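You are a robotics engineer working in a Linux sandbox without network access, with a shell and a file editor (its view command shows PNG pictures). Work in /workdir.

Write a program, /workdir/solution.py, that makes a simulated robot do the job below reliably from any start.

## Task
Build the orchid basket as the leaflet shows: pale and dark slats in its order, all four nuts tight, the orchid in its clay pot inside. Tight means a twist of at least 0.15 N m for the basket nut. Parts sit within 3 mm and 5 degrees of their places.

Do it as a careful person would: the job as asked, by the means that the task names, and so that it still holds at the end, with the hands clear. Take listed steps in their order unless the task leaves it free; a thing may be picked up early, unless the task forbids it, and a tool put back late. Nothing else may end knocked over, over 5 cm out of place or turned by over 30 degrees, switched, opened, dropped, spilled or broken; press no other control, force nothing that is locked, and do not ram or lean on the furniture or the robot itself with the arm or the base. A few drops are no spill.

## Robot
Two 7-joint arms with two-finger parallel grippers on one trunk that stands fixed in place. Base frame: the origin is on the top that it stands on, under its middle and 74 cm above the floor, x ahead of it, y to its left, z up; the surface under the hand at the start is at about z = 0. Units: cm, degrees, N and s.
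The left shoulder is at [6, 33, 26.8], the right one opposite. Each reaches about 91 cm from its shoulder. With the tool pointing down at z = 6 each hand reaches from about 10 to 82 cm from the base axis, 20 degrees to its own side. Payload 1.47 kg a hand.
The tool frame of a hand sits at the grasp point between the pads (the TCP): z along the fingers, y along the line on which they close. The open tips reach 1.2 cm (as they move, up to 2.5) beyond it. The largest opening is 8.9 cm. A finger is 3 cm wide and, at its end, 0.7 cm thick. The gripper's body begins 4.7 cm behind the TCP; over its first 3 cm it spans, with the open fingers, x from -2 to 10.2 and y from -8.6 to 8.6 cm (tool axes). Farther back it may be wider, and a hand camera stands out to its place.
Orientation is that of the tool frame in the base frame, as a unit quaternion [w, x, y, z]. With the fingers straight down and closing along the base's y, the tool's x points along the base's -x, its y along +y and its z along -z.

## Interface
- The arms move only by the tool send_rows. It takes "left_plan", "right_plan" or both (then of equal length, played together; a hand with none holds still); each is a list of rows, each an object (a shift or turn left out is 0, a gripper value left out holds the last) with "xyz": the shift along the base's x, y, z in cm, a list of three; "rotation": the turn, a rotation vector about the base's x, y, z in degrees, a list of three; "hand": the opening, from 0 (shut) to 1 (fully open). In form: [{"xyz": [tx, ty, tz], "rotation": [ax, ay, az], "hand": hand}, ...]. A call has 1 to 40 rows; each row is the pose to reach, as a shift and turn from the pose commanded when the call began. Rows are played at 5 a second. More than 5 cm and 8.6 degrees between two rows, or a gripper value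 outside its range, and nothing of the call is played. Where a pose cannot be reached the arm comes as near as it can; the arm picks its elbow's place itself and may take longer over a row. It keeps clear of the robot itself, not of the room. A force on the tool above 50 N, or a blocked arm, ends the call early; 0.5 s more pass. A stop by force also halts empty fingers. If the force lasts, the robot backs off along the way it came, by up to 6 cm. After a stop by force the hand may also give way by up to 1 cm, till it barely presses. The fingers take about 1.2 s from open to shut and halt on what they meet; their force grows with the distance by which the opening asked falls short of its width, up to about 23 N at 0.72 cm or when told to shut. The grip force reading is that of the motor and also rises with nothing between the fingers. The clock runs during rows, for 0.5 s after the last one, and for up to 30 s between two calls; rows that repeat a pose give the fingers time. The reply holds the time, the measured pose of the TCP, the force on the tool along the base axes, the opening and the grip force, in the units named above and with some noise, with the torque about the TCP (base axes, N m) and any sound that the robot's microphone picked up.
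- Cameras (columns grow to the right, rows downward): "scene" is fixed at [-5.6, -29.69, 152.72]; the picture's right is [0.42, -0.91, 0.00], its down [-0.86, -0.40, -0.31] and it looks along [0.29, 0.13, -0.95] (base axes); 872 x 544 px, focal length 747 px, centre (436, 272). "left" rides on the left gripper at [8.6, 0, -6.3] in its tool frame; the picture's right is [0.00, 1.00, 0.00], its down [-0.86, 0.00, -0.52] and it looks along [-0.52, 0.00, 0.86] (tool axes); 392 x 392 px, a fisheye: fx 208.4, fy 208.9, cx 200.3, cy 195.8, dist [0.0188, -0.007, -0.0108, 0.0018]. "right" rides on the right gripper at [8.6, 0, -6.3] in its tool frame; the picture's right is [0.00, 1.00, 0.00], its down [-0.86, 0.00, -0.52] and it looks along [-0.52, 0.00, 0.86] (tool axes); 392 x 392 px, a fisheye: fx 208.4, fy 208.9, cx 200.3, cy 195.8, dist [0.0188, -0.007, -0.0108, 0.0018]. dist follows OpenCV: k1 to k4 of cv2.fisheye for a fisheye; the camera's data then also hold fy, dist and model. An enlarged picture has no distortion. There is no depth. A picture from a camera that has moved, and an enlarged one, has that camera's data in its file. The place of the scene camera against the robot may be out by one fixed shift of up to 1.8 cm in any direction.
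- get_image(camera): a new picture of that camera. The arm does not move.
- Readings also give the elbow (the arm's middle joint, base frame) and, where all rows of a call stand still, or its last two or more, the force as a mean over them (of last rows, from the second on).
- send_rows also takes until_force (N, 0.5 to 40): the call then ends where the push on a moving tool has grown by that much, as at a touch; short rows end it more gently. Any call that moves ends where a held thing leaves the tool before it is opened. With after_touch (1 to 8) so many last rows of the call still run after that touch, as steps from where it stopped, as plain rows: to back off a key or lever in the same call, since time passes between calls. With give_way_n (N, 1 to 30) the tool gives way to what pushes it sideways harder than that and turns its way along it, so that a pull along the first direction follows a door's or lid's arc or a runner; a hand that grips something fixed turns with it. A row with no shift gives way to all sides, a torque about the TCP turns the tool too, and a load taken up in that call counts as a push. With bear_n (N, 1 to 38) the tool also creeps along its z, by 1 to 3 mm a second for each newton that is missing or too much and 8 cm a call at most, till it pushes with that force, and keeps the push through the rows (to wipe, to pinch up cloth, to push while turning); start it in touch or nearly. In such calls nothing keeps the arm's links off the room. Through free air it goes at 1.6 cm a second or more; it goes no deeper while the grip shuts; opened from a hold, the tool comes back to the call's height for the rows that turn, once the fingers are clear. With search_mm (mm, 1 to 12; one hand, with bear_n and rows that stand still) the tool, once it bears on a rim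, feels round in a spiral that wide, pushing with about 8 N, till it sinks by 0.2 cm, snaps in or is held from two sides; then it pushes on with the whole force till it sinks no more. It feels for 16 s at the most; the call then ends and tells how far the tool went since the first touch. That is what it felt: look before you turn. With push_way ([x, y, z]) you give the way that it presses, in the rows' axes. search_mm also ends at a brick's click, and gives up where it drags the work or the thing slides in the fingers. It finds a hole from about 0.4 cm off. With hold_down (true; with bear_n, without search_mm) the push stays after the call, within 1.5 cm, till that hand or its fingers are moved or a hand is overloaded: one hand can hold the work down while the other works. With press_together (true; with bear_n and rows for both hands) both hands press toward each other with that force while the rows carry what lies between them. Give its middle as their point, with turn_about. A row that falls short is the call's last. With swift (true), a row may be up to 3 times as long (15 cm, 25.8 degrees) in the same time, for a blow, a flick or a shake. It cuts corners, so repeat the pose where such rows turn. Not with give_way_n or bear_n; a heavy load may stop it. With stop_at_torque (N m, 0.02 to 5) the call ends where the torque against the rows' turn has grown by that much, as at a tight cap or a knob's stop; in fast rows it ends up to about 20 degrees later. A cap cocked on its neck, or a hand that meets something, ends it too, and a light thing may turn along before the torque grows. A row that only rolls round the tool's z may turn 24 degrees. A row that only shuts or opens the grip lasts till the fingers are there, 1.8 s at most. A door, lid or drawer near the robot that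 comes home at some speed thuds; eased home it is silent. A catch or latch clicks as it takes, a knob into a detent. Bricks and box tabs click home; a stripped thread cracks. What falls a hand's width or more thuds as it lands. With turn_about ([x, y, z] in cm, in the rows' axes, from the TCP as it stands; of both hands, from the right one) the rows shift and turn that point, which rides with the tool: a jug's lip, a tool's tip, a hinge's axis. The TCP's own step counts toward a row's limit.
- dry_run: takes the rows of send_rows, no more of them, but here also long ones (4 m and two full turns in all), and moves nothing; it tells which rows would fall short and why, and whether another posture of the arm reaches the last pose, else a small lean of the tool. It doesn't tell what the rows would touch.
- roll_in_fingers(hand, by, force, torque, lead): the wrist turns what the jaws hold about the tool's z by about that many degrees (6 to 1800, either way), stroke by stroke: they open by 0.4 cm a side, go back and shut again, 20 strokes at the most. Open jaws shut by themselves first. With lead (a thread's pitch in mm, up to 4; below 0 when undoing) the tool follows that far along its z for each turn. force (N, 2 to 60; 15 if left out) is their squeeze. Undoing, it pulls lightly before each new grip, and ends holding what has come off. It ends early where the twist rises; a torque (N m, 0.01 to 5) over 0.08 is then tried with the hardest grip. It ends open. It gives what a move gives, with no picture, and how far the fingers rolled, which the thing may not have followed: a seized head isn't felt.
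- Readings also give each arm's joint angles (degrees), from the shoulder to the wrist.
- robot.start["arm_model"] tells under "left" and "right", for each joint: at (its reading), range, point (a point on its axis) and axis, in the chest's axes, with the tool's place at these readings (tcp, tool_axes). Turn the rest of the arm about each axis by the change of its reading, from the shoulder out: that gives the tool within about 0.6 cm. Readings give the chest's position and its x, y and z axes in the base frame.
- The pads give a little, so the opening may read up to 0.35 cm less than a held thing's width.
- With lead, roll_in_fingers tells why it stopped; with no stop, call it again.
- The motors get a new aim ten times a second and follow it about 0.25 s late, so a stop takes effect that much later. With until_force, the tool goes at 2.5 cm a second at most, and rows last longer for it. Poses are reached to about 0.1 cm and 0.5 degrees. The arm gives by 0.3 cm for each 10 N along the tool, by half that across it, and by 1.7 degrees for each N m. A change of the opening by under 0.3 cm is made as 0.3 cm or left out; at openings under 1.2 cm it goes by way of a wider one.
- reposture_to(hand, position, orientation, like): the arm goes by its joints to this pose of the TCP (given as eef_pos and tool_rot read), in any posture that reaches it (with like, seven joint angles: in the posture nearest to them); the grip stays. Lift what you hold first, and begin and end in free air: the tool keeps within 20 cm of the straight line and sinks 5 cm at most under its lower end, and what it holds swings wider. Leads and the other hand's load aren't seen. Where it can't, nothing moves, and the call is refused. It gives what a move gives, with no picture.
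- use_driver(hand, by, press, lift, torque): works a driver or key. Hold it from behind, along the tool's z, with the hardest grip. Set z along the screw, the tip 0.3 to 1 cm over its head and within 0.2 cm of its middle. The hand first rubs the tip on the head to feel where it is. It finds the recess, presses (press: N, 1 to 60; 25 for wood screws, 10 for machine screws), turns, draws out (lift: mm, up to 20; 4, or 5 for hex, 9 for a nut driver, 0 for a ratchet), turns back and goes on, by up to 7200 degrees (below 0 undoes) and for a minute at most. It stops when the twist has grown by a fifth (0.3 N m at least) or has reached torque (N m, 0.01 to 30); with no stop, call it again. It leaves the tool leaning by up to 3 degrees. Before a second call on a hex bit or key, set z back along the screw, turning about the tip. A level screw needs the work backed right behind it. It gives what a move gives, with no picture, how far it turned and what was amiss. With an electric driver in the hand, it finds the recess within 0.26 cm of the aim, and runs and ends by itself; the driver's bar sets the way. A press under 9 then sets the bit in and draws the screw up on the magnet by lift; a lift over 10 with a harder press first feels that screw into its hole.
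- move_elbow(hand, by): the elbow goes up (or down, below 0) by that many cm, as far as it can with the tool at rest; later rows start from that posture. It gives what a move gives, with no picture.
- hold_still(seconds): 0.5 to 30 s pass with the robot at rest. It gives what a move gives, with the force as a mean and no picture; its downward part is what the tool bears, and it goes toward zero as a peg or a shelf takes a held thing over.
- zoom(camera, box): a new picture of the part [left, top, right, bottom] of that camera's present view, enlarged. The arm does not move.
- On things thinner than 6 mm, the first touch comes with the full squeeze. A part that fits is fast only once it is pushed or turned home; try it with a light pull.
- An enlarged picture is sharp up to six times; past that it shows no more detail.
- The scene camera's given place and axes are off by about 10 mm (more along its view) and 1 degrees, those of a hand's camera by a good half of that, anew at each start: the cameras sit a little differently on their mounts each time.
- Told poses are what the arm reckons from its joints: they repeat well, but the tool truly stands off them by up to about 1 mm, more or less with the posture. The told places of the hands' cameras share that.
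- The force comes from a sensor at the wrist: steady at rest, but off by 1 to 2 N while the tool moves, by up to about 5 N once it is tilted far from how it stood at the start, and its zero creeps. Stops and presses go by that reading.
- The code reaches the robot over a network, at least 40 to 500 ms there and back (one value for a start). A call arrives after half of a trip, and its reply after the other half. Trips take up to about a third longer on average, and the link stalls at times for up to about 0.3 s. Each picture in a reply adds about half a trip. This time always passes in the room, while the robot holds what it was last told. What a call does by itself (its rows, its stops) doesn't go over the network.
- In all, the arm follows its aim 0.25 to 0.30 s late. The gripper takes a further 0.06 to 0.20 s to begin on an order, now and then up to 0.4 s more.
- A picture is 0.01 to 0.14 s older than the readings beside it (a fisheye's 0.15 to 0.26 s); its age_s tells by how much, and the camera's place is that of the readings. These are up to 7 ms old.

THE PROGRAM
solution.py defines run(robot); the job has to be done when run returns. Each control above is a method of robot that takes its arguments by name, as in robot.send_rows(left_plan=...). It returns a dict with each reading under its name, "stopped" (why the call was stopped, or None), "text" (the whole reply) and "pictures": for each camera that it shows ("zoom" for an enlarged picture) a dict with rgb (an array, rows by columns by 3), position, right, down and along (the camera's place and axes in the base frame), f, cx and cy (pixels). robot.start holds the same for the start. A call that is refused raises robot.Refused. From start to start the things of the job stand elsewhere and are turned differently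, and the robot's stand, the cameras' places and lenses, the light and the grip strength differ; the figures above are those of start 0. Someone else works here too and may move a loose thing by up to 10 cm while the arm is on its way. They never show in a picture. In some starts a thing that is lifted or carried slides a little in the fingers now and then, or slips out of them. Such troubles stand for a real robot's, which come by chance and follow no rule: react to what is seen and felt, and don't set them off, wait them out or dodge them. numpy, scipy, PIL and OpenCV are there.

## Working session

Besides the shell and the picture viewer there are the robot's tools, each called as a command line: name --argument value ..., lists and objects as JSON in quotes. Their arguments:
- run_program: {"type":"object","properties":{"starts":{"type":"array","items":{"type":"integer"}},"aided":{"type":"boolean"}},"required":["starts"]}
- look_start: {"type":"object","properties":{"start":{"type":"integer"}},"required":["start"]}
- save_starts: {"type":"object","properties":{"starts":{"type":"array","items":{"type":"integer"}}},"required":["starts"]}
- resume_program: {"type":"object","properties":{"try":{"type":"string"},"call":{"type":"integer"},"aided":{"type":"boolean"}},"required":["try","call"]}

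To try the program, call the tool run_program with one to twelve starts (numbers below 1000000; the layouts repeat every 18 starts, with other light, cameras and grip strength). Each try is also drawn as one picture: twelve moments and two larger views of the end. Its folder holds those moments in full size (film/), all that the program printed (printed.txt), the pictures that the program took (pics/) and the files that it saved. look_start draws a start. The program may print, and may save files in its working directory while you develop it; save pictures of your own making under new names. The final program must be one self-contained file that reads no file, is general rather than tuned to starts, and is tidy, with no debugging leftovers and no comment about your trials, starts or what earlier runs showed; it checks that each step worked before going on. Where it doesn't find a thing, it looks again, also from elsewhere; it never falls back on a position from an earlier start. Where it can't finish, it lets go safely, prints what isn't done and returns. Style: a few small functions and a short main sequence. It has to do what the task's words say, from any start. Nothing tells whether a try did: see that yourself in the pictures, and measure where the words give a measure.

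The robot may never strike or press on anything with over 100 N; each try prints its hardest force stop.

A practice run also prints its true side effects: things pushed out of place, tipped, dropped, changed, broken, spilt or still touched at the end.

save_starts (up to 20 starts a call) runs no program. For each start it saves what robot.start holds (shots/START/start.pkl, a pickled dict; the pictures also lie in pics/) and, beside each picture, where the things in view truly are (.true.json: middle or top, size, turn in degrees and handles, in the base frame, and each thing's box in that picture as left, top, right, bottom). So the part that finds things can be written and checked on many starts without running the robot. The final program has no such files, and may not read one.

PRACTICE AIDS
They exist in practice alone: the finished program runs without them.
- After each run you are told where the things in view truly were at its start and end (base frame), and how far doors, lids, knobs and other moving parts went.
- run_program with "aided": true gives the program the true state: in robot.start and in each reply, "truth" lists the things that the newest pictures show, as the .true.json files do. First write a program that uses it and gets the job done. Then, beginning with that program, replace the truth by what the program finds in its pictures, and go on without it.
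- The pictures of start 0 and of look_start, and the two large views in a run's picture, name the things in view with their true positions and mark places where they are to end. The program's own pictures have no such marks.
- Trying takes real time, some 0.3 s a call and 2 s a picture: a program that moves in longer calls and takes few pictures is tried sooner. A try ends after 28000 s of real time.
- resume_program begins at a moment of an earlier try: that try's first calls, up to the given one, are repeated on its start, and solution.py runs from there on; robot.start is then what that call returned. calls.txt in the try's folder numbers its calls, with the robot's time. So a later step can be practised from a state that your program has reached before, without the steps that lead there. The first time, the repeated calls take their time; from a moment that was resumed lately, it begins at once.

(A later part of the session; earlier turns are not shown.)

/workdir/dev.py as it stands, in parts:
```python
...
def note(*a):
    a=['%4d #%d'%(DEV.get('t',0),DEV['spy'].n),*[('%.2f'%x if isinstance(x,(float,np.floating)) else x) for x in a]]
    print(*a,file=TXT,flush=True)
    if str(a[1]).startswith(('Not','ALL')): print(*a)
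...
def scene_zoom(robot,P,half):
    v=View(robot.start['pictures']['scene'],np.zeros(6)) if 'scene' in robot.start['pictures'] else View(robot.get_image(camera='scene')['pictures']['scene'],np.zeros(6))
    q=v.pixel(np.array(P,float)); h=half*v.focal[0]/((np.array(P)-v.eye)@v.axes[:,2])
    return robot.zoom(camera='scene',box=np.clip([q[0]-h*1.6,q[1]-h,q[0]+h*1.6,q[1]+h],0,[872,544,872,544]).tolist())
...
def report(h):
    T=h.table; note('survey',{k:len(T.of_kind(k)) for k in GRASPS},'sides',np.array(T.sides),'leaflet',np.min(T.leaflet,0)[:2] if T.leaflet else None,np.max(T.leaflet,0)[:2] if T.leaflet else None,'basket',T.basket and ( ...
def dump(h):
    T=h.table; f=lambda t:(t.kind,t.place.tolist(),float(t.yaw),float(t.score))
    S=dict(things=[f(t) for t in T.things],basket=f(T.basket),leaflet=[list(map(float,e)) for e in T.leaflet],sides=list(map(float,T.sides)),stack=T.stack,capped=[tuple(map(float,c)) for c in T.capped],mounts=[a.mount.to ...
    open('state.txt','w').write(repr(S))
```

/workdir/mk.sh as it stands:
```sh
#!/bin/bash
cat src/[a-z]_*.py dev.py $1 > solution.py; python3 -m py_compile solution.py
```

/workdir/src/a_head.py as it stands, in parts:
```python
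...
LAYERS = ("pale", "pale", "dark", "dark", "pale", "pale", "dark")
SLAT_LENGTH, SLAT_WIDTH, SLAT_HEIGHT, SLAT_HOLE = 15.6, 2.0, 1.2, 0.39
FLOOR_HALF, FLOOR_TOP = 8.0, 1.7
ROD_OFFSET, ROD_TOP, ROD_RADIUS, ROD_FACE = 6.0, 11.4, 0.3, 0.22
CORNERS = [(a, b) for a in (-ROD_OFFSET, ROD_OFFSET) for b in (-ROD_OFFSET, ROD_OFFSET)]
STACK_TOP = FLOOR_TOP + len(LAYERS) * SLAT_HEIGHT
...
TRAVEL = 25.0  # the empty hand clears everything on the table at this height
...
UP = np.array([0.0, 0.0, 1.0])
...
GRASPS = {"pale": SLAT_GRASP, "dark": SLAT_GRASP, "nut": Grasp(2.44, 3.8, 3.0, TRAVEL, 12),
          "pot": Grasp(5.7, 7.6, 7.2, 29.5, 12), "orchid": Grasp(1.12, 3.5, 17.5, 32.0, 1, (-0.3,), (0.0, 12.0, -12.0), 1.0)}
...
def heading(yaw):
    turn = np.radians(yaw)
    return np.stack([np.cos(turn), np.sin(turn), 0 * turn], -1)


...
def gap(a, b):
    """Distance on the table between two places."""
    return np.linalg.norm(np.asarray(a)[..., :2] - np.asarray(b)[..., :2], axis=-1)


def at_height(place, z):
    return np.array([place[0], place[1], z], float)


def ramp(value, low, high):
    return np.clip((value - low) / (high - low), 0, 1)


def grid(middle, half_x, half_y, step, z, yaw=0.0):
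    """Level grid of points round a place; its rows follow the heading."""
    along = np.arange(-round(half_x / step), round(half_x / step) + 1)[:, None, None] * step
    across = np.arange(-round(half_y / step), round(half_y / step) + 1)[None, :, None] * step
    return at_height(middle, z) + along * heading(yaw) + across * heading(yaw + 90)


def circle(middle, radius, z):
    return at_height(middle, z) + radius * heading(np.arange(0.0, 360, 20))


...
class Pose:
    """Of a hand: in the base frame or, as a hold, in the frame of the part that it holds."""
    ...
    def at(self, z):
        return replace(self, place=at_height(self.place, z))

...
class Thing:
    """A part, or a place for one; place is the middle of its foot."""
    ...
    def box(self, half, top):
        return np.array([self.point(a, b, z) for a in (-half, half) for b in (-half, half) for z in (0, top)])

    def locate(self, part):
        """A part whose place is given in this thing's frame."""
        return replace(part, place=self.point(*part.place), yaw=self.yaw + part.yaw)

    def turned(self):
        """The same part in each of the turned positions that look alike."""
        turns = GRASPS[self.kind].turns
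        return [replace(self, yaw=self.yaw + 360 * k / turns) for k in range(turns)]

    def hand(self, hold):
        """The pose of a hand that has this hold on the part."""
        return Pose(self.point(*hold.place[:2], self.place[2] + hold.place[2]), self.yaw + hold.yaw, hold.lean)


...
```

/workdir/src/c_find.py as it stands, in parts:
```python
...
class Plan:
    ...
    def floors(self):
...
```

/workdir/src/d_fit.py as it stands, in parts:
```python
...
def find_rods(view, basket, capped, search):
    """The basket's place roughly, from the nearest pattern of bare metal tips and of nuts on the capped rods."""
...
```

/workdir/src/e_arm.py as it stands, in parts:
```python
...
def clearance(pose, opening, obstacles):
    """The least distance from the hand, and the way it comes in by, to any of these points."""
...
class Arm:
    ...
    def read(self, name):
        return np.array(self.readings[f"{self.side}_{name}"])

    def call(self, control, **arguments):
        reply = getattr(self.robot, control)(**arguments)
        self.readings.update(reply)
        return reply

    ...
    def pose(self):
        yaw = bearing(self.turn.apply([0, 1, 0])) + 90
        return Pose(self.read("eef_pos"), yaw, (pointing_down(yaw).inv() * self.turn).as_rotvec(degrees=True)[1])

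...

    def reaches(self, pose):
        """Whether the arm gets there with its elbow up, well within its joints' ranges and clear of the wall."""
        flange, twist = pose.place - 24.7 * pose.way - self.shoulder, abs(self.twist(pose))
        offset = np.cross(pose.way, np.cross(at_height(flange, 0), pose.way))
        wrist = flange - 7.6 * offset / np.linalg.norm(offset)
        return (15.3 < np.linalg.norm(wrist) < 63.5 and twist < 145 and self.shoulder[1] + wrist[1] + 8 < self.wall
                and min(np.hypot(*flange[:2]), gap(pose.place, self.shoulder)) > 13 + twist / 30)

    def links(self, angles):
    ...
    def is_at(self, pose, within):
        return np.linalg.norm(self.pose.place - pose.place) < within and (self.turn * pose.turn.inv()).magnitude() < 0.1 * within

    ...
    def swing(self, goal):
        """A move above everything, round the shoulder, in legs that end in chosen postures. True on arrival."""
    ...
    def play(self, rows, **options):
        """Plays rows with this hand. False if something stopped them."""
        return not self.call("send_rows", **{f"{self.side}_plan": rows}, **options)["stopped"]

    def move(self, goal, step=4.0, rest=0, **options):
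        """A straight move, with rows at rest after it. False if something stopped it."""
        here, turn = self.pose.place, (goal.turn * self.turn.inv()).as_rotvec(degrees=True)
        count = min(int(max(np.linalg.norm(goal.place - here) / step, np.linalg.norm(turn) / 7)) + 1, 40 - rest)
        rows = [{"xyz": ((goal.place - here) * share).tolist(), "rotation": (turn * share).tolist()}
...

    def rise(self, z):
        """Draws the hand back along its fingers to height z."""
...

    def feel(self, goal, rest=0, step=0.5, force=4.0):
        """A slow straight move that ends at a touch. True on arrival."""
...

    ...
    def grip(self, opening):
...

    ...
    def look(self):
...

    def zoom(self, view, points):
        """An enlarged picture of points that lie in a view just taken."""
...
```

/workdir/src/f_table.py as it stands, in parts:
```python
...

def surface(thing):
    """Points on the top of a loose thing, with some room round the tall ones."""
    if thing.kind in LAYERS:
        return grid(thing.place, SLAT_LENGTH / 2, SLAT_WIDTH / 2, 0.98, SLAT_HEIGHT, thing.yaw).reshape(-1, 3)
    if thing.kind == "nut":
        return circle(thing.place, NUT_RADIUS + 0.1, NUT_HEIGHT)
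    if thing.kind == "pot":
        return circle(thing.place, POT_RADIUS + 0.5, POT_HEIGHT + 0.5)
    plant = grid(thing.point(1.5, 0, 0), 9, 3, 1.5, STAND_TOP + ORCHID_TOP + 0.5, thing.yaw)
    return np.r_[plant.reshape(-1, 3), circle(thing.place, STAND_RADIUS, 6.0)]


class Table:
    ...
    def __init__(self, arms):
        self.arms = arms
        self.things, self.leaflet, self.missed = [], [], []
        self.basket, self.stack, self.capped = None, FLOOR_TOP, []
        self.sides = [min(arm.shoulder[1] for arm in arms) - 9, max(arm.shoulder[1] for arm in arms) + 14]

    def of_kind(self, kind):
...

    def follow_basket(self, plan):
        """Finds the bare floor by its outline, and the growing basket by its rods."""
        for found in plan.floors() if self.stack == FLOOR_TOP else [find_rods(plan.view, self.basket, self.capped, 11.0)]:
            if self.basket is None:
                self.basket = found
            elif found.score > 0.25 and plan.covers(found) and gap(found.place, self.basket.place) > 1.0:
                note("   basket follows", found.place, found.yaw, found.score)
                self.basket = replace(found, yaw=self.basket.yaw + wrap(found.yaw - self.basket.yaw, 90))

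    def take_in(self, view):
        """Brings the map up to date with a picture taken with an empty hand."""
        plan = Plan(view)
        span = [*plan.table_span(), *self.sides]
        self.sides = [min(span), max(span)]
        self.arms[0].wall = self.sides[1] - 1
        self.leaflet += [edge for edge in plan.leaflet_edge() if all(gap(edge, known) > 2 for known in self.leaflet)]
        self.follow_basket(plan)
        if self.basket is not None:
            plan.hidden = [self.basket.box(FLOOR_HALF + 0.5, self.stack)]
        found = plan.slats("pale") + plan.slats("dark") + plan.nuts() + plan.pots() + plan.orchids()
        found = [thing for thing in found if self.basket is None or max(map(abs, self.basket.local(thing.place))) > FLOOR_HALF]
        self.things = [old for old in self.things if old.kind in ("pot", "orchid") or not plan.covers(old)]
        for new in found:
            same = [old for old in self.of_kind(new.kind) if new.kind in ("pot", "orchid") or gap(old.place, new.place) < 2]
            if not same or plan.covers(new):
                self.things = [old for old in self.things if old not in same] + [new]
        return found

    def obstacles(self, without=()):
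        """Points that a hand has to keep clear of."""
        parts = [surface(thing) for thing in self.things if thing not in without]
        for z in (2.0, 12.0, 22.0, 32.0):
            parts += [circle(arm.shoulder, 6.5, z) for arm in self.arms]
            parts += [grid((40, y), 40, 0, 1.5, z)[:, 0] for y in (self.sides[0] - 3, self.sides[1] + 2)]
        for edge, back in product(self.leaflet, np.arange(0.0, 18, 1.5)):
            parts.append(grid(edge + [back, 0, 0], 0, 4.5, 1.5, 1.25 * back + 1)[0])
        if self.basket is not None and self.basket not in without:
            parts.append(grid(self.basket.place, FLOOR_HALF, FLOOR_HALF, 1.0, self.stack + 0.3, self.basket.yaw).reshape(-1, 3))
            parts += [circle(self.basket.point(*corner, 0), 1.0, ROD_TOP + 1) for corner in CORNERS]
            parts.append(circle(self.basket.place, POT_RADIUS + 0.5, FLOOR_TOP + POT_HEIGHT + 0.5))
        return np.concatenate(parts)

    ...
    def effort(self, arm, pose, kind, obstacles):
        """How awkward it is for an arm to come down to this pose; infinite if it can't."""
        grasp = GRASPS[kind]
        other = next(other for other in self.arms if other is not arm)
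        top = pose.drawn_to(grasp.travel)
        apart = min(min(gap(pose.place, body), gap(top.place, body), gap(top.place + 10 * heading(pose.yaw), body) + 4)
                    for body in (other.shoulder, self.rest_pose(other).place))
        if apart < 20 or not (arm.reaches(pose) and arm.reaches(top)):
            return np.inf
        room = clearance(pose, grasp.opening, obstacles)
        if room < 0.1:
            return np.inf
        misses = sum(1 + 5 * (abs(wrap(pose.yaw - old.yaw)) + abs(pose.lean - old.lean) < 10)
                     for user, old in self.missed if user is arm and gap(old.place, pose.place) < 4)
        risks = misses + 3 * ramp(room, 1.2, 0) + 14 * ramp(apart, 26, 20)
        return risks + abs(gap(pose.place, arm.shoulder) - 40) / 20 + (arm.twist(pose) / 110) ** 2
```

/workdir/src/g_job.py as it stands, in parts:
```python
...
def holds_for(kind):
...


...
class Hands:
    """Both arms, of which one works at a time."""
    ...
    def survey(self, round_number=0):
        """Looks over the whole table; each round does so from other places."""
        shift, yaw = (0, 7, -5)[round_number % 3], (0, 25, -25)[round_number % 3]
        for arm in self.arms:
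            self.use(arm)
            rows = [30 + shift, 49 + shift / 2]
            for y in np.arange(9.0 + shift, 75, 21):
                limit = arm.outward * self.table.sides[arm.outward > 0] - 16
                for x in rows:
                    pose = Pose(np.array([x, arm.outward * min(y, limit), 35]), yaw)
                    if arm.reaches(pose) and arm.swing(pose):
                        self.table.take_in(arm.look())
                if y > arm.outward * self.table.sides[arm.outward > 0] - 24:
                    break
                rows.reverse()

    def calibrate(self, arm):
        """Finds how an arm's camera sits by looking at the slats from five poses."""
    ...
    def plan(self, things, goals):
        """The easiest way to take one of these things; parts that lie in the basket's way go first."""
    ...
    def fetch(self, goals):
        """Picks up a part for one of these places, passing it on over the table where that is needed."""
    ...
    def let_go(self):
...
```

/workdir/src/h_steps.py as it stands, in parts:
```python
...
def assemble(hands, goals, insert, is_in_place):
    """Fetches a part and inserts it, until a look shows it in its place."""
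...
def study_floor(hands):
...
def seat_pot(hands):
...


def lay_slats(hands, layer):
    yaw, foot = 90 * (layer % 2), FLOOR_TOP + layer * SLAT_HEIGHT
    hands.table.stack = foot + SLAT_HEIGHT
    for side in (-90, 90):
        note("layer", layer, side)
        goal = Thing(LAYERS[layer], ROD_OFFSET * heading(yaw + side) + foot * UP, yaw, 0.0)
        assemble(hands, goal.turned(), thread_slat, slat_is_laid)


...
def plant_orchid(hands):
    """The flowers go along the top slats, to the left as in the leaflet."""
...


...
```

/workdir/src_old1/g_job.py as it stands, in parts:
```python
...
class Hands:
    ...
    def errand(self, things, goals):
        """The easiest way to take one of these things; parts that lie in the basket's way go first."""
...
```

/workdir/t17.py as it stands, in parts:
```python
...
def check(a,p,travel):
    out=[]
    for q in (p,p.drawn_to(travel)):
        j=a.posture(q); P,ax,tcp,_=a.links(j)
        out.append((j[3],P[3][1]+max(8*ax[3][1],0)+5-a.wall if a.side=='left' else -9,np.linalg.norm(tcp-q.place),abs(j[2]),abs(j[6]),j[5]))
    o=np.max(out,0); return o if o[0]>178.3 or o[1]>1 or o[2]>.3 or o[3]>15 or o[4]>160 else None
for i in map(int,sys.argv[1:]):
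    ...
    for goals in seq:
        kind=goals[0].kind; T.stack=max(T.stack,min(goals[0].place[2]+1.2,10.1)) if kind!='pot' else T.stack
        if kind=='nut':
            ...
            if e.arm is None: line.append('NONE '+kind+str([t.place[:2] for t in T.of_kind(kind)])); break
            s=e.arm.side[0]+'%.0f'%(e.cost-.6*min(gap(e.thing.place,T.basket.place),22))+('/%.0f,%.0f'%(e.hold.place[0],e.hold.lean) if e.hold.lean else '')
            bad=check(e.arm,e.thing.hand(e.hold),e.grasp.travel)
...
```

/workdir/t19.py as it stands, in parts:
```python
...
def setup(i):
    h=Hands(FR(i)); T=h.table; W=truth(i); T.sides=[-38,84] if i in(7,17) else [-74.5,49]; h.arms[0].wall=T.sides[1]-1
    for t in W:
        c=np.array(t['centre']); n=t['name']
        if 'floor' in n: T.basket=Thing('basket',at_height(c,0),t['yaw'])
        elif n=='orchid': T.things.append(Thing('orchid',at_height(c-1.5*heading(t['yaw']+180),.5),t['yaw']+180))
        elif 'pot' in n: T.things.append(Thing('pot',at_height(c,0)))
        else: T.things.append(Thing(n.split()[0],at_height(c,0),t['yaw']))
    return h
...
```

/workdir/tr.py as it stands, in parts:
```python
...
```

View /workdir/v.png

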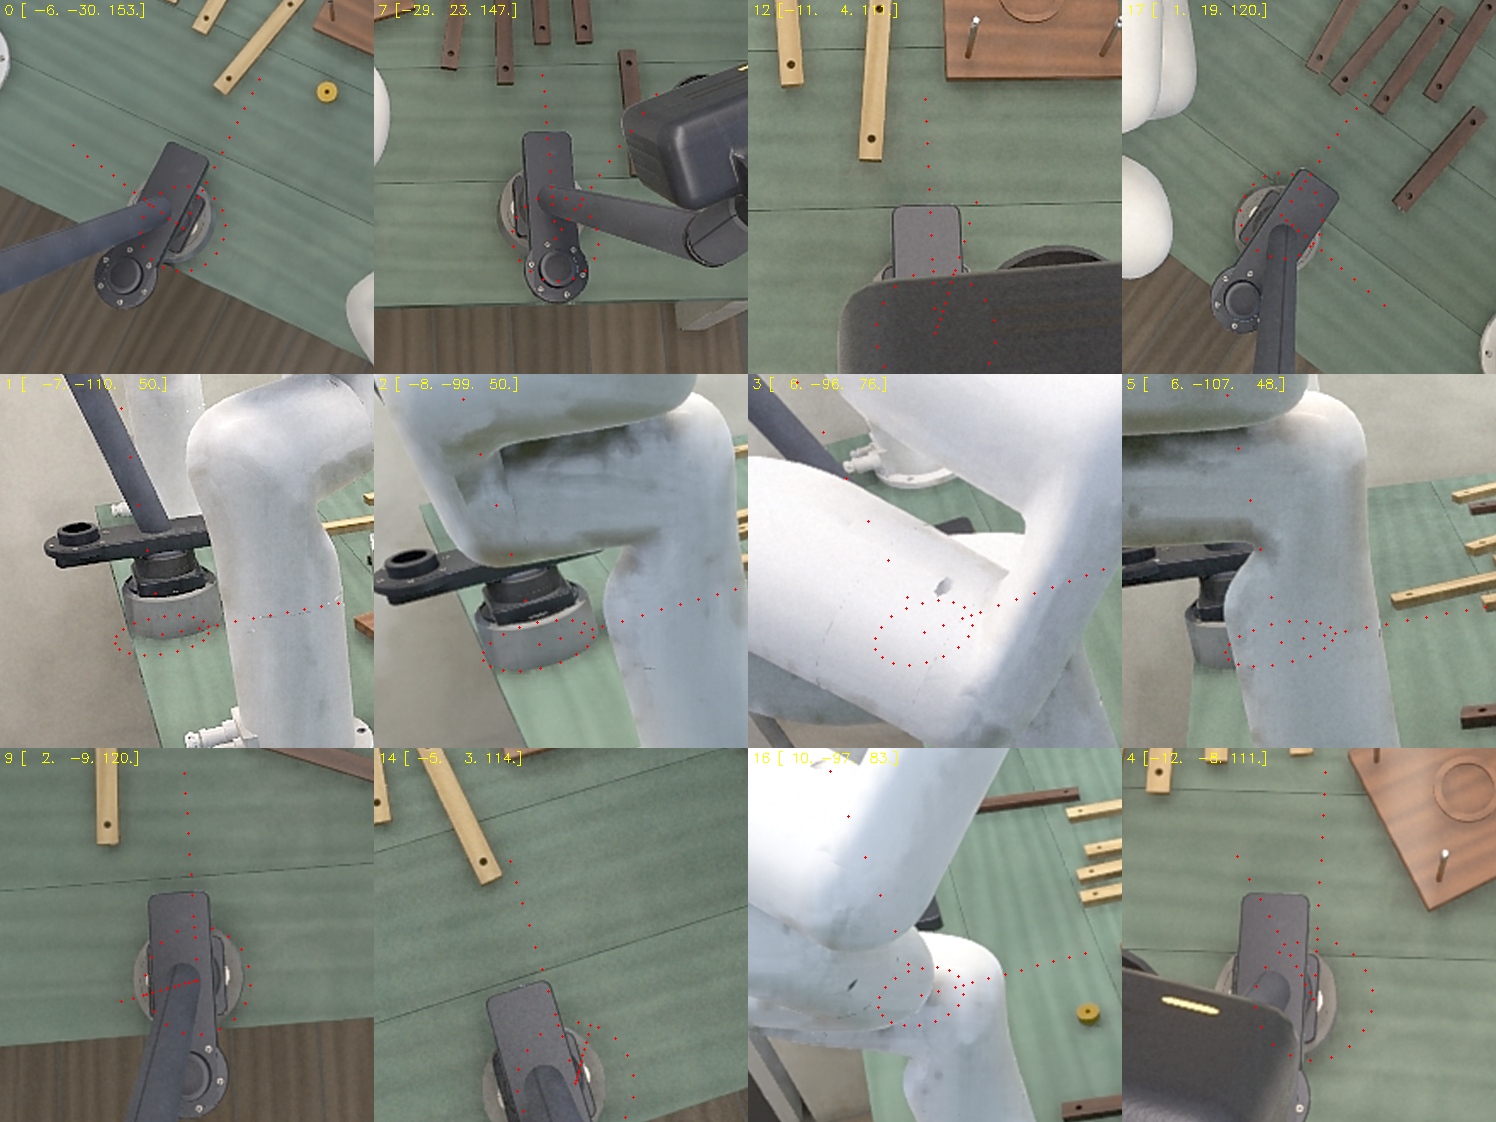

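```bash
cd /workdir && cp -r src src_old3 && python3 - <<'E'
import re
def sub(f,a,b):
    s=open(f).read(); assert s.count(a)==1,(f,a,s.count(a)); open(f,'w').write(s.replace(a,b))
sub('src/e_arm.py','''    def reaches(self, pose):
        """Whether the arm gets there with its elbow up, well within its joints' ranges and clear of the wall."""
        flange, twist = pose.place - 24.7 * pose.way - self.shoulder, abs(self.twist(pose))
        offset = np.cross(pose.way, np.cross(at_height(flange, 0), pose.way))
        wrist = flange - 7.6 * offset / np.linalg.norm(offset)
        return (15.3 < np.linalg.norm(wrist) < 63.5 and twist < 145 and self.shoulder[1] + wrist[1] + 8 < self.wall
                and min(np.hypot(*flange[:2]), gap(pose.place, self.shoulder)) > 13 + twist / 30)
''','''    def strain(self, pose):
        """How awkward a pose is for the arm; infinite where it is out of reach or too near the wall."""
        flange, twist = pose.place - 24.7 * pose.way - self.shoulder, abs(self.twist(pose))
        offset = np.cross(pose.way, np.cross(at_height(flange, 0), pose.way))
        wrist = flange - 7.6 * offset / np.linalg.norm(offset)
        stretch, radius = np.linalg.norm(wrist), gap(pose.place, self.shoulder)
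        folded = ramp(stretch, 15.3, 10.0)  # this close in, the elbow swings out sideways
        if folded >= 1 or stretch > 63.5 or twist > 145 or min(np.hypot(*flange[:2]), radius) < 13 + twist / 30:
            return np.inf
        if self.shoulder[1] + (35 if folded else wrist[1] + 8) > self.wall:
            return np.inf
        return abs(radius - 40) / 20 + (twist / 110) ** 2 + 5 * folded
''')
sub('src/f_table.py','''        if apart < 20 or not (arm.reaches(pose) and arm.reaches(top)):
            return np.inf
''','''        strain = max(arm.strain(pose), arm.strain(top))
        if apart < 20 or strain == np.inf:
            return np.inf
''')
sub('src/f_table.py','''        risks = misses + 3 * ramp(room, 1.2, 0) + 14 * ramp(apart, 26, 20)
        return risks + abs(gap(pose.place, arm.shoulder) - 40) / 20 + (arm.twist(pose) / 110) ** 2
''','''        return strain + misses + 3 * ramp(room, 1.2, 0) + 14 * ramp(apart, 26, 20)
''')
sub('src/f_table.py','''            parts += [circle(arm.shoulder, 6.5, z) for arm in self.arms]
''','''            parts += [circle(post, 6.5, z) for post in (*(arm.shoulder for arm in self.arms), (2 - z / 8, 0))]
''')
sub('src/g_job.py','if arm.reaches(pose) and arm.swing(pose):','if arm.strain(pose) < np.inf and arm.swing(pose):')
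E
sed -i 's/T.sides=\[-38,84\] if i in(7,17) else \[-74.5,49\]/T.sides=[-38,84] if i in(7,17) else [-66,57.5] if i==12 else [-74.5,49]/' t17.py t19.py
for k in 0 1; do python3 t17.py $(seq $k 2 17) & done; wait
```

```text
1 l9/0,-12 r2 r1 l1 r3 GOAL[179.  -9.   0.   0.  57.  80.] r4 r2 r1 r2 r1 r2 l2 PICK[27. 19.][173.   0.   0.  16.  35.  77.] l11 r2 - n1 n1 n0 n0 l3
3 r1 r1 r1 r1 r2 r1 r2 r0 r1 l2 l2 r3 l3 r5 PICK[ 23. -38.][184.  -9.   0.   0.  22.  84.] - n0 n1 n0 n0 l2
0 r1 l1 r1 r1 r1 r4 r1 r1 r8 PICK[ 22. -38.][186.  -9.   0.   0. 139.  85.] l1 l2 l2 l19/-4,35> r1 r18/-6,12> r2 - n0 n0 n1 n0 l2
5 r1 l4 r1 r1 l1 r1 r1 r2 r3 r1 l2 l2 l2 r7 PICK[ 24. -26.][182.  -9.   0.   0.  33.  82.] - n0 n0 n1 n0 l2
7 l1 l2 l2 l2 r1 l4 l3 l2 r2 l2 l3 r6 l10/2,-12 PICK[20. 37.][179. -39.   0.   0.   7.  87.] r4 PICK[ 12. -12.][180.  -9.   0.   0.  73.  80.] - n0 n1 n1 n1 l2
2 r1 r1 l1 r1 r3 r3 r1 r1 r1 r1 l3 l1 PICK[28. 16.][168.   0.   0.  16.  38.  74.] l15/3,-12> r1 r1 - n0 n1 n0 n0 l1
9 r1 l3 r1 r1 r1 r1 r2 r1 r1 l1 l3 l4 l1 r3 PICK[ 23. -44.][179.  -9.   0.   0.  26.  79.] - n0 n2 n1 n0 r2
11 r1 r3 r1 r1 r1 r5 r1 r1 r3 r1 l2 PICK[27. 12.][167.   0.   0.  21.  47.  74.] l2 l3 r1 - n0 n1 n0 n0 r2
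4 r10/0,-12 l1 r8 GOAL[186.  -9.   0.   0. 130.  86.] r1 r5 GOAL[179.  -9.   0.   0.   8.  81.] l2 r6 GOAL[186.  -9.   0.   0.  53.  88.] r2 r4 l3 PICK[26. 12.][166.   0.   0.  20.  48.  73.] l16 PICK[22. 16.][177.   0.   0.  23.  42.  83.]> r6 GOAL[184.  -9.   0.   0.  53.  88.] l9/2,-12 l15/3,-12> r2 r6 PICK[ 22. -41.][184.  -9.   0.   0.  25.  84.] - n1 n4 n0 n1 r2
13 r1 l1 r1 r3 l2 r3 r1 r2 r3 l3 l2 l13> r2 l9/0,-12 r1 - n0 n1 n0 n1 l2
15 r1 l2 r1 l2 l1 r3 r2 r2 r1 l1 l2 PICK[23. 12.][169.   0.   0.  24.  61.  76.] l3 PICK[22. 18.][177.   0.   0.  20.  39.  81.] r4 PICK[ 21. -45.][182.  -9.   0.   0.  10.  82.] NONE dark[array([ 29.6, -22.7])] NONE dark[array([ 29.6, -22.7])] n0 n0 n1 n0 l2
6 r8/0,-12 l3 r1 r1 r1 r1 r4 PICK[ 20. -18.][179.  -9.   0.   0.  20.  79.] r1 r1 l1 l2 PICK[24. 11.][166.   0.   0.  23.  58.  74.] l2 PICK[27. 18.][172.   0.   0.  17.  56.  76.] l2 r1 - n0 n0 n1 n0 l2
17 l1 l1 l2 l5 GOAL[179. -29.   0.   0.  82.  80.] l2 l2 l2 l4 r1 r11/1,12 r10/2,-12 l13/-3,12 NONE pale[array([31. , 35.6])] r10/1,12 - n0 n0 n1 n1 l2
8 r10/0,-12 r5 r1 r4 GOAL[181.  -9.   0.   0.  49.  82.] l1 r1 r1 r3 GOAL[180.  -9.   0.   0.  49.  82.] r2 r3 l2 PICK[26. 11.][166.   0.   0.  22.  46.  74.] l12> r4 l15/1,-22> l3 r2 - n0 n0 n2 n1 l14
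10 r1 r1 r1 r1 l2 r3 r1 r1 r1 l3 l4 l2 l10/0,-12 r1 - n0 n0 n0 n1 l2
12 l8/0,-12 r2 r1 r2 l1 r1 r3 PICK[ 26. -29.][180.  -9.   0.   0.   6.  80.] r15/6,-12> r3 r10/2,-12 PICK[ 20. -38.][179.  -9.   0.   0.   2.  87.] r2 l1 l2 l8/0,-12 r17/6,-12> r3 - n0 n0 n1 n0 l1
14 l2 r1 r2 r1 r1 r3 PICK[ 27. -27.][180.  -9.   0.   0.   2.  80.] r1 r1 r3 l1 l2 l2 l9/0,-12 r2 - n0 n0 n1 n0 l2
16 l3 r2 r0 r1 l1 r1 r1 r1 r1 l2 l3 l2 NONE pale[array([40.3,  1.2])] r9/2,-12 - n1 n0 n0 n0 l3
```

```bash
cd /workdir && cat > ed.py <<'E'
def sub(f,a,b):
    import glob
    f=glob.glob('/workdir/src/%s_*.py'%f)[0] if len(f)==1 else f
    s=open(f).read(); assert s.count(a)==1,(f,a,s.count(a)); open(f,'w').write(s.replace(a,b))
E
python3 - <<'E'
from ed import sub
sub('e','+ 5 * folded','+ 10 * folded')
sub('f','''    def rest_pose(self, arm):''','''    def urgency(self, thing):
        """From 0 to 1: how much the finished stack would be in the way of a hand that picks this thing up."""
        stack = grid(self.basket.place, FLOOR_HALF, FLOOR_HALF, 1.0, STACK_TOP, self.basket.yaw).reshape(-1, 3)
        grasp = GRASPS[thing.kind]
        return ramp(max(clearance(turned.hand(Pose(grasp.height * UP, 0.0)), grasp.opening, stack) for turned in thing.turned()), 1.0, -1.5)

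    def rest_pose(self, arm):''')
sub('g','''        nearby = {thing: self.table.obstacles([thing]) for thing in things}
''','''        nearby = {thing: self.table.obstacles([thing]) for thing in things}
        delay = {thing: 20 * (1 - self.table.urgency(thing)) for thing in things}
''')
sub('g','cost = base + 0.6 * min(gap(thing.place, self.table.basket.place), 22)','cost = base + delay[thing]')
E
sed -i 's/e.cost-.6\*min(gap(e.thing.place,T.basket.place),22)/e.cost-20*(1-T.urgency(e.thing))/; s/o\[0\]>178.3 or/o[0]>181 or/; s/or o\[3\]>15/or o[3]>25/' t17.py
for k in 0 1; do python3 t17.py $(seq $k 2 17) & done; wait
```

```text
1 l9/0,-12 r2 l1 l1 r3 r4 r1 r1 r3 r1 r1 l2 l11 r2 - n1 n1 n0 n0 l3
0 r1 r1 r1 r1 r1 r4 r11/-2,-12 r1 r1 l1 l2 l2 l19/-4,35> r1 r10/2,-12 - n0 n0 n1 n0 l2
3 r1 r1 r1 r1 r2 r1 r2 r1 r1 l2 l2 r3 l3 r8/0,-12 - n0 n1 n0 n0 l2
2 r1 r1 l1 r1 r1 r3 r1 r1 r1 r2 l3 l1 l15/3,-12> r1 r1 - n0 n1 n0 n0 l1
5 r1 l4 r1 r1 l1 r1 r1 r2 r3 r1 l2 l2 l2 r9 PICK[ 24. -26.][182.  -9.   0.   0.  33.  82.] - n0 n0 n1 n0 l2
7 l1 l1 l2 l2 r1 l4 l3 l2 r2 l2 l3 r6 l11/2,-12 r5 - n0 n1 n1 n1 l2
4 r10/0,-12 l1 r12/-3,12 r1 r6 r1 r11/-3,12 r2 r4 l3 l18> r9 GOAL[184.  -9.   0.   0.  53.  88.] l9/2,-12 l15/3,-12> r2 r9/0,-12 - n1 n6 n0 n1 r2
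6 r8/0,-12 l3 r1 r1 r1 r1 r1 r1 r1 l1 l2 l2 l2 r5 - n0 n0 n1 n0 l2
9 r1 l3 r1 r1 r1 r1 r1 r1 r1 l1 l3 l4 l1 r3 - n0 n2 n1 n0 r2
8 r10/0,-12 r5 r1 r6 GOAL[181.  -9.   0.   0.  49.  82.] l1 r1 r1 r5 r2 r3 l2 l12> r4 l15/1,-22> l3 r2 - n0 n0 n3 n1 l14
11 r1 r3 r1 r1 r1 r5 r1 r1 r3 r1 l2 l2 l3 r1 - n0 n1 n0 n0 r2
10 r1 r1 r1 r1 l2 r3 r1 r1 r1 l3 l4 l2 l10/0,-12 r1 - n0 n0 n0 n1 l2
13 r1 l1 r1 r3 l2 r3 r1 r2 r3 l3 l2 l13> r2 l9/0,-12 r1 - n0 n1 n0 n1 l2
12 l8/0,-12 r2 r1 r2 l1 r14/6,-12> r1 r1 r5 r19/6,-22> r2 r2 l1 l2 l8/0,-12 r11/2,-12 - n0 n0 n1 n0 l1
14 l2 r1 r1 r1 r1 r4 r1 r1 r2 l1 l2 l2 l9/0,-12 r1 - n0 n0 n1 n0 l2
15 r1 l2 r1 l2 l1 r2 r2 r3 r1 l1 l2 l3 r6 PICK[ 21. -45.][182.  -9.   0.   0.  10.  82.] NONE dark[array([ 29.6, -22.7])] NONE dark[array([ 29.6, -22.7])] n0 n0 n1 n0 l2
16 l3 r6 r0 r1 l1 r1 r1 r1 r1 r2 l2 l3 l1 r9/2,-12 - n1 n0 n0 n0 l3
17 l1 l9/0,-12 l1 l4 r2 l2 l2 l4 r1 l4 l2 l13/-3,12 r15/3,-12> l2 r10/1,12 - n0 n0 n1 n1 l2
```

```bash
cd /workdir && cat > t21.py <<'E'
import t19; from t19 import *
h=setup(15); T=h.table; s=min(T.things,key=lambda t:gap(t.place,(29.6,-22.7))); T.stack=5.3
print([(t.place[:2],t.yaw) for t in T.of_kind('dark')],T.urgency(s))
ob=T.obstacles([s]); o2=T.obstacles([t for t in T.things]); o3=T.obstacles([s,T.basket])
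for t in s.turned()[:1]:
  for o in holds_for('pale'):
    if abs(o.lean)<15: print(o.place,o.lean,'%.2f basket %.2f slats %.2f'%tuple(clearance(t.hand(o),3.3,x) for x in(ob,o2,o3)),[round(float(T.effort(a,t.hand(o),'pale',ob)),1) for a in h.arms],h.arms[1].strain(t.hand(o)))
E
python3 t21.py
```

```text
[(array([ 29.6, -22.7]), -2.0), (array([ 32.2, -27.2]), 4.0), (array([ 31.9, -31.6]), 1.0), (array([ 32.7, -36.5]), 7.0), (array([ 59.5, -43.2]), 94.0)] 0.7001003310080932
[0.  0.  2.7] 0.0 -0.45 basket -0.45 slats 0.53 [inf, inf] 0.7666965412312813
[-0.42  0.    2.95] 12.0 -0.75 basket -0.75 slats 0.74 [inf, inf] 4.30821887576902
[0.42 0.   2.95] -12.0 -0.40 basket -0.40 slats 0.53 [inf, inf] 0.7462594900780783
[1.5 0.  2.7] 0.0 -0.40 basket -0.40 slats 0.45 [inf, inf] 0.6930247073210819
[1.08 0.   2.95] 12.0 -0.83 basket -0.83 slats 0.64 [inf, inf] 1.803675927995958
[1.92 0.   2.95] -12.0 -0.34 basket -0.34 slats 0.51 [inf, inf] 0.6726230663363232
[-1.5  0.   2.7] 0.0 -0.74 basket -0.74 slats 0.70 [inf, inf] 0.8405393915697509
[-1.92  0.    2.95] 12.0 -0.58 basket -0.58 slats 0.84 [inf, inf] 6.7573031272589725
[-1.08  0.    2.95] -12.0 -0.45 basket -0.45 slats 0.64 [inf, inf] 0.8200473922797145
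[2.8 0.  2.7] 0.0 -0.29 basket -0.29 slats 0.45 [inf, inf] 0.6292649172611309
[2.38 0.   2.95] 12.0 -0.34 basket -0.34 slats 0.53 [inf, inf] 0.6496526099243052
[3.22 0.   2.95] -12.0 -0.29 basket -0.29 slats 0.37 [inf, inf] 0.6088823362410068
[-2.8  0.   2.7] 0.0 -0.60 basket -0.60 slats 0.84 [inf, inf] 0.9047411199884128
[-3.22  0.    2.95] 12.0 -0.48 basket -0.48 slats 0.94 [inf, inf] 8.826485353687637
[-2.38  0.    2.95] -12.0 -0.58 basket -0.58 slats 0.84 [inf, inf] 0.8841800946868117
[5.5 0.  2.7] 0.0 -0.19 basket -0.19 slats 0.45 [inf, inf] 0.496975973369968
[5.08 0.   2.95] 12.0 -0.24 basket -0.24 slats 0.36 [inf, inf] 0.5173433189433755
[5.92 0.   2.95] -12.0 -0.13 basket -0.13 slats 0.44 [inf, inf] 0.47660953676381135
[-5.5  0.   2.7] 0.0 0.26 basket 0.26 slats 1.05 [15.5, 7.1] 4.751398829095119
[-5.92  0.    2.95] 12.0 1.15 basket 1.38 slats 1.15 [inf, inf] inf
[-5.08  0.    2.95] -12.0 -0.42 basket -0.42 slats 1.05 [inf, inf] 1.0182582447219994
```

```bash
cd /workdir && python3 - <<'E'
from ed import sub
sub('f','''        return grid(thing.place, SLAT_LENGTH / 2, SLAT_WIDTH / 2, 0.98, SLAT_HEIGHT, thing.yaw).reshape(-1, 3)''',
'''        return grid(thing.place, SLAT_LENGTH / 2, SLAT_WIDTH / 2, 0.98, thing.place[2] + SLAT_HEIGHT, thing.yaw).reshape(-1, 3)''')
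sub('f','''def surface(thing):
    """Points on the top of a loose thing, with some room round the tall ones."""''','''def slat_places(layer):
    """Where the two slats of a layer go, in the basket's frame."""
    yaw, foot = 90 * (layer % 2), FLOOR_TOP + layer * SLAT_HEIGHT
    return [Thing(LAYERS[layer], ROD_OFFSET * heading(yaw + side) + foot * UP, yaw, 0.0) for side in (-90, 90)]


def surface(thing):
    """Points on the top of a part, with some room round the tall ones."""''')
sub('f','self.basket, self.stack, self.capped = None, FLOOR_TOP, []','self.basket, self.laid, self.capped = None, [], []')
sub('f','''for found in plan.floors() if self.stack == FLOOR_TOP else [find_rods(plan.view, self.basket, self.capped, 11.0)]:''',
'''for found in [find_rods(plan.view, self.basket, self.capped, 11.0)] if self.laid else plan.floors():''')
sub('f','self.basket.box(FLOOR_HALF + 0.5, self.stack)]','self.basket.box(FLOOR_HALF + 0.5, FLOOR_TOP + (len(self.laid) + 1) // 2 * SLAT_HEIGHT)]')
sub('f','''            parts.append(grid(self.basket.place, FLOOR_HALF, FLOOR_HALF, 1.0, self.stack + 0.3, self.basket.yaw).reshape(-1, 3))
''','''            parts.append(grid(self.basket.place, FLOOR_HALF, FLOOR_HALF, 1.0, FLOOR_TOP, self.basket.yaw).reshape(-1, 3))
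            parts += [surface(self.basket.locate(slat)) + 0.2 * UP for slat in self.laid[-4:]]
''')
sub('f','''        stack = grid(self.basket.place, FLOOR_HALF, FLOOR_HALF, 1.0, STACK_TOP, self.basket.yaw).reshape(-1, 3)
''','''        stack = np.concatenate([surface(self.basket.locate(slat)) for layer in (5, 6) for slat in slat_places(layer)])
''')
sub('h','''    yaw, foot = 90 * (layer % 2), FLOOR_TOP + layer * SLAT_HEIGHT
    hands.table.stack = foot + SLAT_HEIGHT
    for side in (-90, 90):
        note("layer", layer, side)
        goal = Thing(LAYERS[layer], ROD_OFFSET * heading(yaw + side) + foot * UP, yaw, 0.0)
        assemble(hands, goal.turned(), thread_slat, slat_is_laid)
''','''    for goal in slat_places(layer):
        note("layer", layer, goal.place)
        assemble(hands, goal.turned(), thread_slat, slat_is_laid)
        hands.table.laid.append(goal)
''')
sub('dev.py','stack=T.stack','laid=len(T.laid)')
sub('t17.py',"T.stack=max(T.stack,min(goals[0].place[2]+1.2,10.1)) if kind!='pot' else T.stack","T.laid=[s for k in range(7) for s in slat_places(k)][:max(seq.index(goals)-1,0)]")
E
for k in 0 1; do python3 t17.py $(seq $k 2 17) & done; wait
```

```text
1 l9/0,-12 r2 l1 l1 r3 r2 r1 r1 r3 r1 r1 l2 l11 r2 - n1 n1 n0 n0 l3
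0 r1 r1 r1 r1 r1 r2 r4 r1 r1 l1 l2 l2 l19/-4,35> r1 r10/2,-12 - n0 n0 n1 n0 l2
3 r1 r1 r1 r1 r2 r1 r2 r1 r1 l2 l2 r3 l3 r8/0,-12 - n0 n1 n0 n0 l2
2 r1 r1 l1 r1 r1 r2 r1 r1 r1 r2 l3 l1 l15/3,-12> r1 r1 - n0 n1 n0 n0 l1
5 r1 l4 r1 r1 l1 r1 r1 r2 r3 r1 l2 l2 l2 r8 PICK[ 24. -26.][182.  -9.   0.   0.  33.  82.] - n0 n0 n1 n0 l2
7 l1 l1 l2 l2 r1 l3 l3 l2 r2 l2 l3 r6 l10/2,-12 r5 - n0 n1 n1 n1 l2
4 r10/0,-12 l1 r12/-3,12 r1 r6 r1 r11 GOAL[186.  -9.   0.   0.  53.  88.] r2 r4 l3 l18> r9 GOAL[184.  -9.   0.   0.  53.  88.] l9/2,-12 l15/3,-12> r2 r9/0,-12 - n1 n6 n0 n1 r2
9 r1 l3 r1 r1 r1 r1 r1 r1 r1 l1 l3 l4 l1 r3 - n0 n2 n1 n0 r2
6 r8/0,-12 l3 r1 r1 r1 r1 r1 r1 r1 l1 l2 l2 l2 r5 - n0 n0 n1 n0 l2
11 r1 r3 r1 r1 r1 r3 r1 r1 r3 r1 l2 l2 l3 r1 - n0 n1 n0 n0 r2
13 r1 l1 r1 r3 l2 r2 r1 r2 r3 l3 l2 l13> r1 l9/0,-12 r1 - n0 n1 n0 n1 l2
8 r10/0,-12 r5 r1 r6 GOAL[181.  -9.   0.   0.  49.  82.] l1 r1 r1 r5 r2 r3 l2 l12> r2 l15/1,-22> l2 r2 - n0 n0 n3 n1 l14
15 r1 l2 r1 l2 l1 r4 r2 r2 r3 l1 l2 l3 r6 PICK[ 21. -45.][182.  -9.   0.   0.  10.  82.] r1 - n0 n0 n1 n0 l2
10 r1 r0 r1 l1 l2 r2 r1 r1 r1 l3 l4 l2 l10/0,-12 r1 - n0 n0 n0 n1 l2
17 l1 l9/2,-12 l1 l4 r2 l2 l2 l4 r1 l4 l2 l13/-3,12 r15/3,-12> l2 r10/1,12 - n0 n0 n1 n1 l2
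12 l8/0,-12 r2 r1 r2 l1 r1 r11/-2,12 r1 r5 r2 l1 l2 l8/0,-12 r11/2,-12 - n0 n0 n1 n0 l1
14 l2 r1 r1 r1 r1 r3 r1 r1 r2 l1 l2 l2 l9/0,-12 r1 - n0 n0 n1 n0 l2
16 l3 r6 r0 r1 l1 r1 r1 r1 r1 r2 l2 l3 l1 r9/2,-12 - n1 n0 n0 n0 l3
```

```bash
cd /workdir && python3 - <<'E'
from ed import sub
sub('g','''        arm, pose = errand.arm, spot.hand(errand.hold)
        note("   put down", spot.place, spot.yaw)
        if arm.swing(pose.at(errand.grasp.travel)) and errand.held:
            arm.feel(pose.at(pose.place[2] + 7))
            arm.feel(pose.at(pose.place[2] - 0.3))
            if errand.held and arm.is_at(pose, 2.5):
                arm.grip(errand.grasp.opening)
                self.table.things.append(spot)
        arm.rise(TRAVEL)
''','''        """Lowers the held part until it stands at the spot or, if the arm doesn't get there, right below the hand."""
        arm, pose = errand.arm, spot.hand(errand.hold)
        note("   put down", spot.place, spot.yaw)
        if not arm.swing(pose.at(errand.grasp.travel)):
            pose = arm.pose.at(pose.place[2])
        for z, force in ((7.0, 4.0), (-0.3, 4.0), (-0.3, 7.0)):
            if errand.held and arm.pose.place[2] > pose.place[2] + z + 0.8:
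                arm.feel(pose.at(pose.place[2] + z), force=force)
        if errand.held:
            arm.grip(errand.grasp.opening)
            self.table.things.append(spot)
        arm.rise(errand.grasp.travel)
''')
sub('h','''        arm.look()
        arm.feel(seat.at(seat.place[2] - 0.6), step=0.25)''','''        arm.feel(seat.at(seat.place[2] - 0.6), step=0.25)''')
sub('h','''        note("   orchid seated", arm.pose.place - seat.place)''','''        note("   orchid seated", arm.pose.place - seat.place, arm.read("force"), arm.read("wrist_torque"), arm.read("joint angles"))''')
E
cat > exp12.py <<'E'
def drop(h,robot,kind,z,goals):
    T=h.table; e=h.fetch(goals); a=e.arm; P=e.thing.place
    a.move(a.pose.at(z),3.0); a.play([{'hand':(e.grasp.width+.35)/8.9}]); r=a.call('hold_still',seconds=1.5)
    a.grip(e.grasp.opening); a.feel(a.pose.at(max(z,14)),step=2); v=a.look(); a.zoom(v,Thing('',P).box(5,1)); a.rise(25)
    f=T.take_in(a.look()); note('dropped',kind,z,P,[(t.kind,t.place[:2]-P[:2],t.score) for t in f if t.kind==kind and gap(t.place,P)<15])
    T.things=[t for t in T.things if t.kind!=kind or gap(t.place,P)>5]; T.missed+=[(b,Pose(P,0.)) for b in h.arms]*5
def main(robot):
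    h=Hands(robot); DEV['hands']=h; T=h.table
    try:
        h.survey(); report(h)
        for a in h.arms: h.calibrate(a)
        study_floor(h); seat_pot(h); plant_orchid(h); print('pot and orchid done',DEV['t']); scene_zoom(robot,T.basket.place+UP*12,14)
        goals=Thing('nut',at_height(CORNERS[0],STACK_TOP),0,0.).turned()+Thing('nut',at_height(CORNERS[3],STACK_TOP),0,0.).turned()
        T.things.append(Thing('orchid',T.basket.place+2.2*UP,T.basket.yaw))
        for z in (10,20): drop(h,robot,'nut',z,goals)
    except (Failed,robot.Refused) as e: note('Not done',e)
    h.let_go(); dump(h)
E
./mk.sh exp12.py
```

```text
(no output)
```

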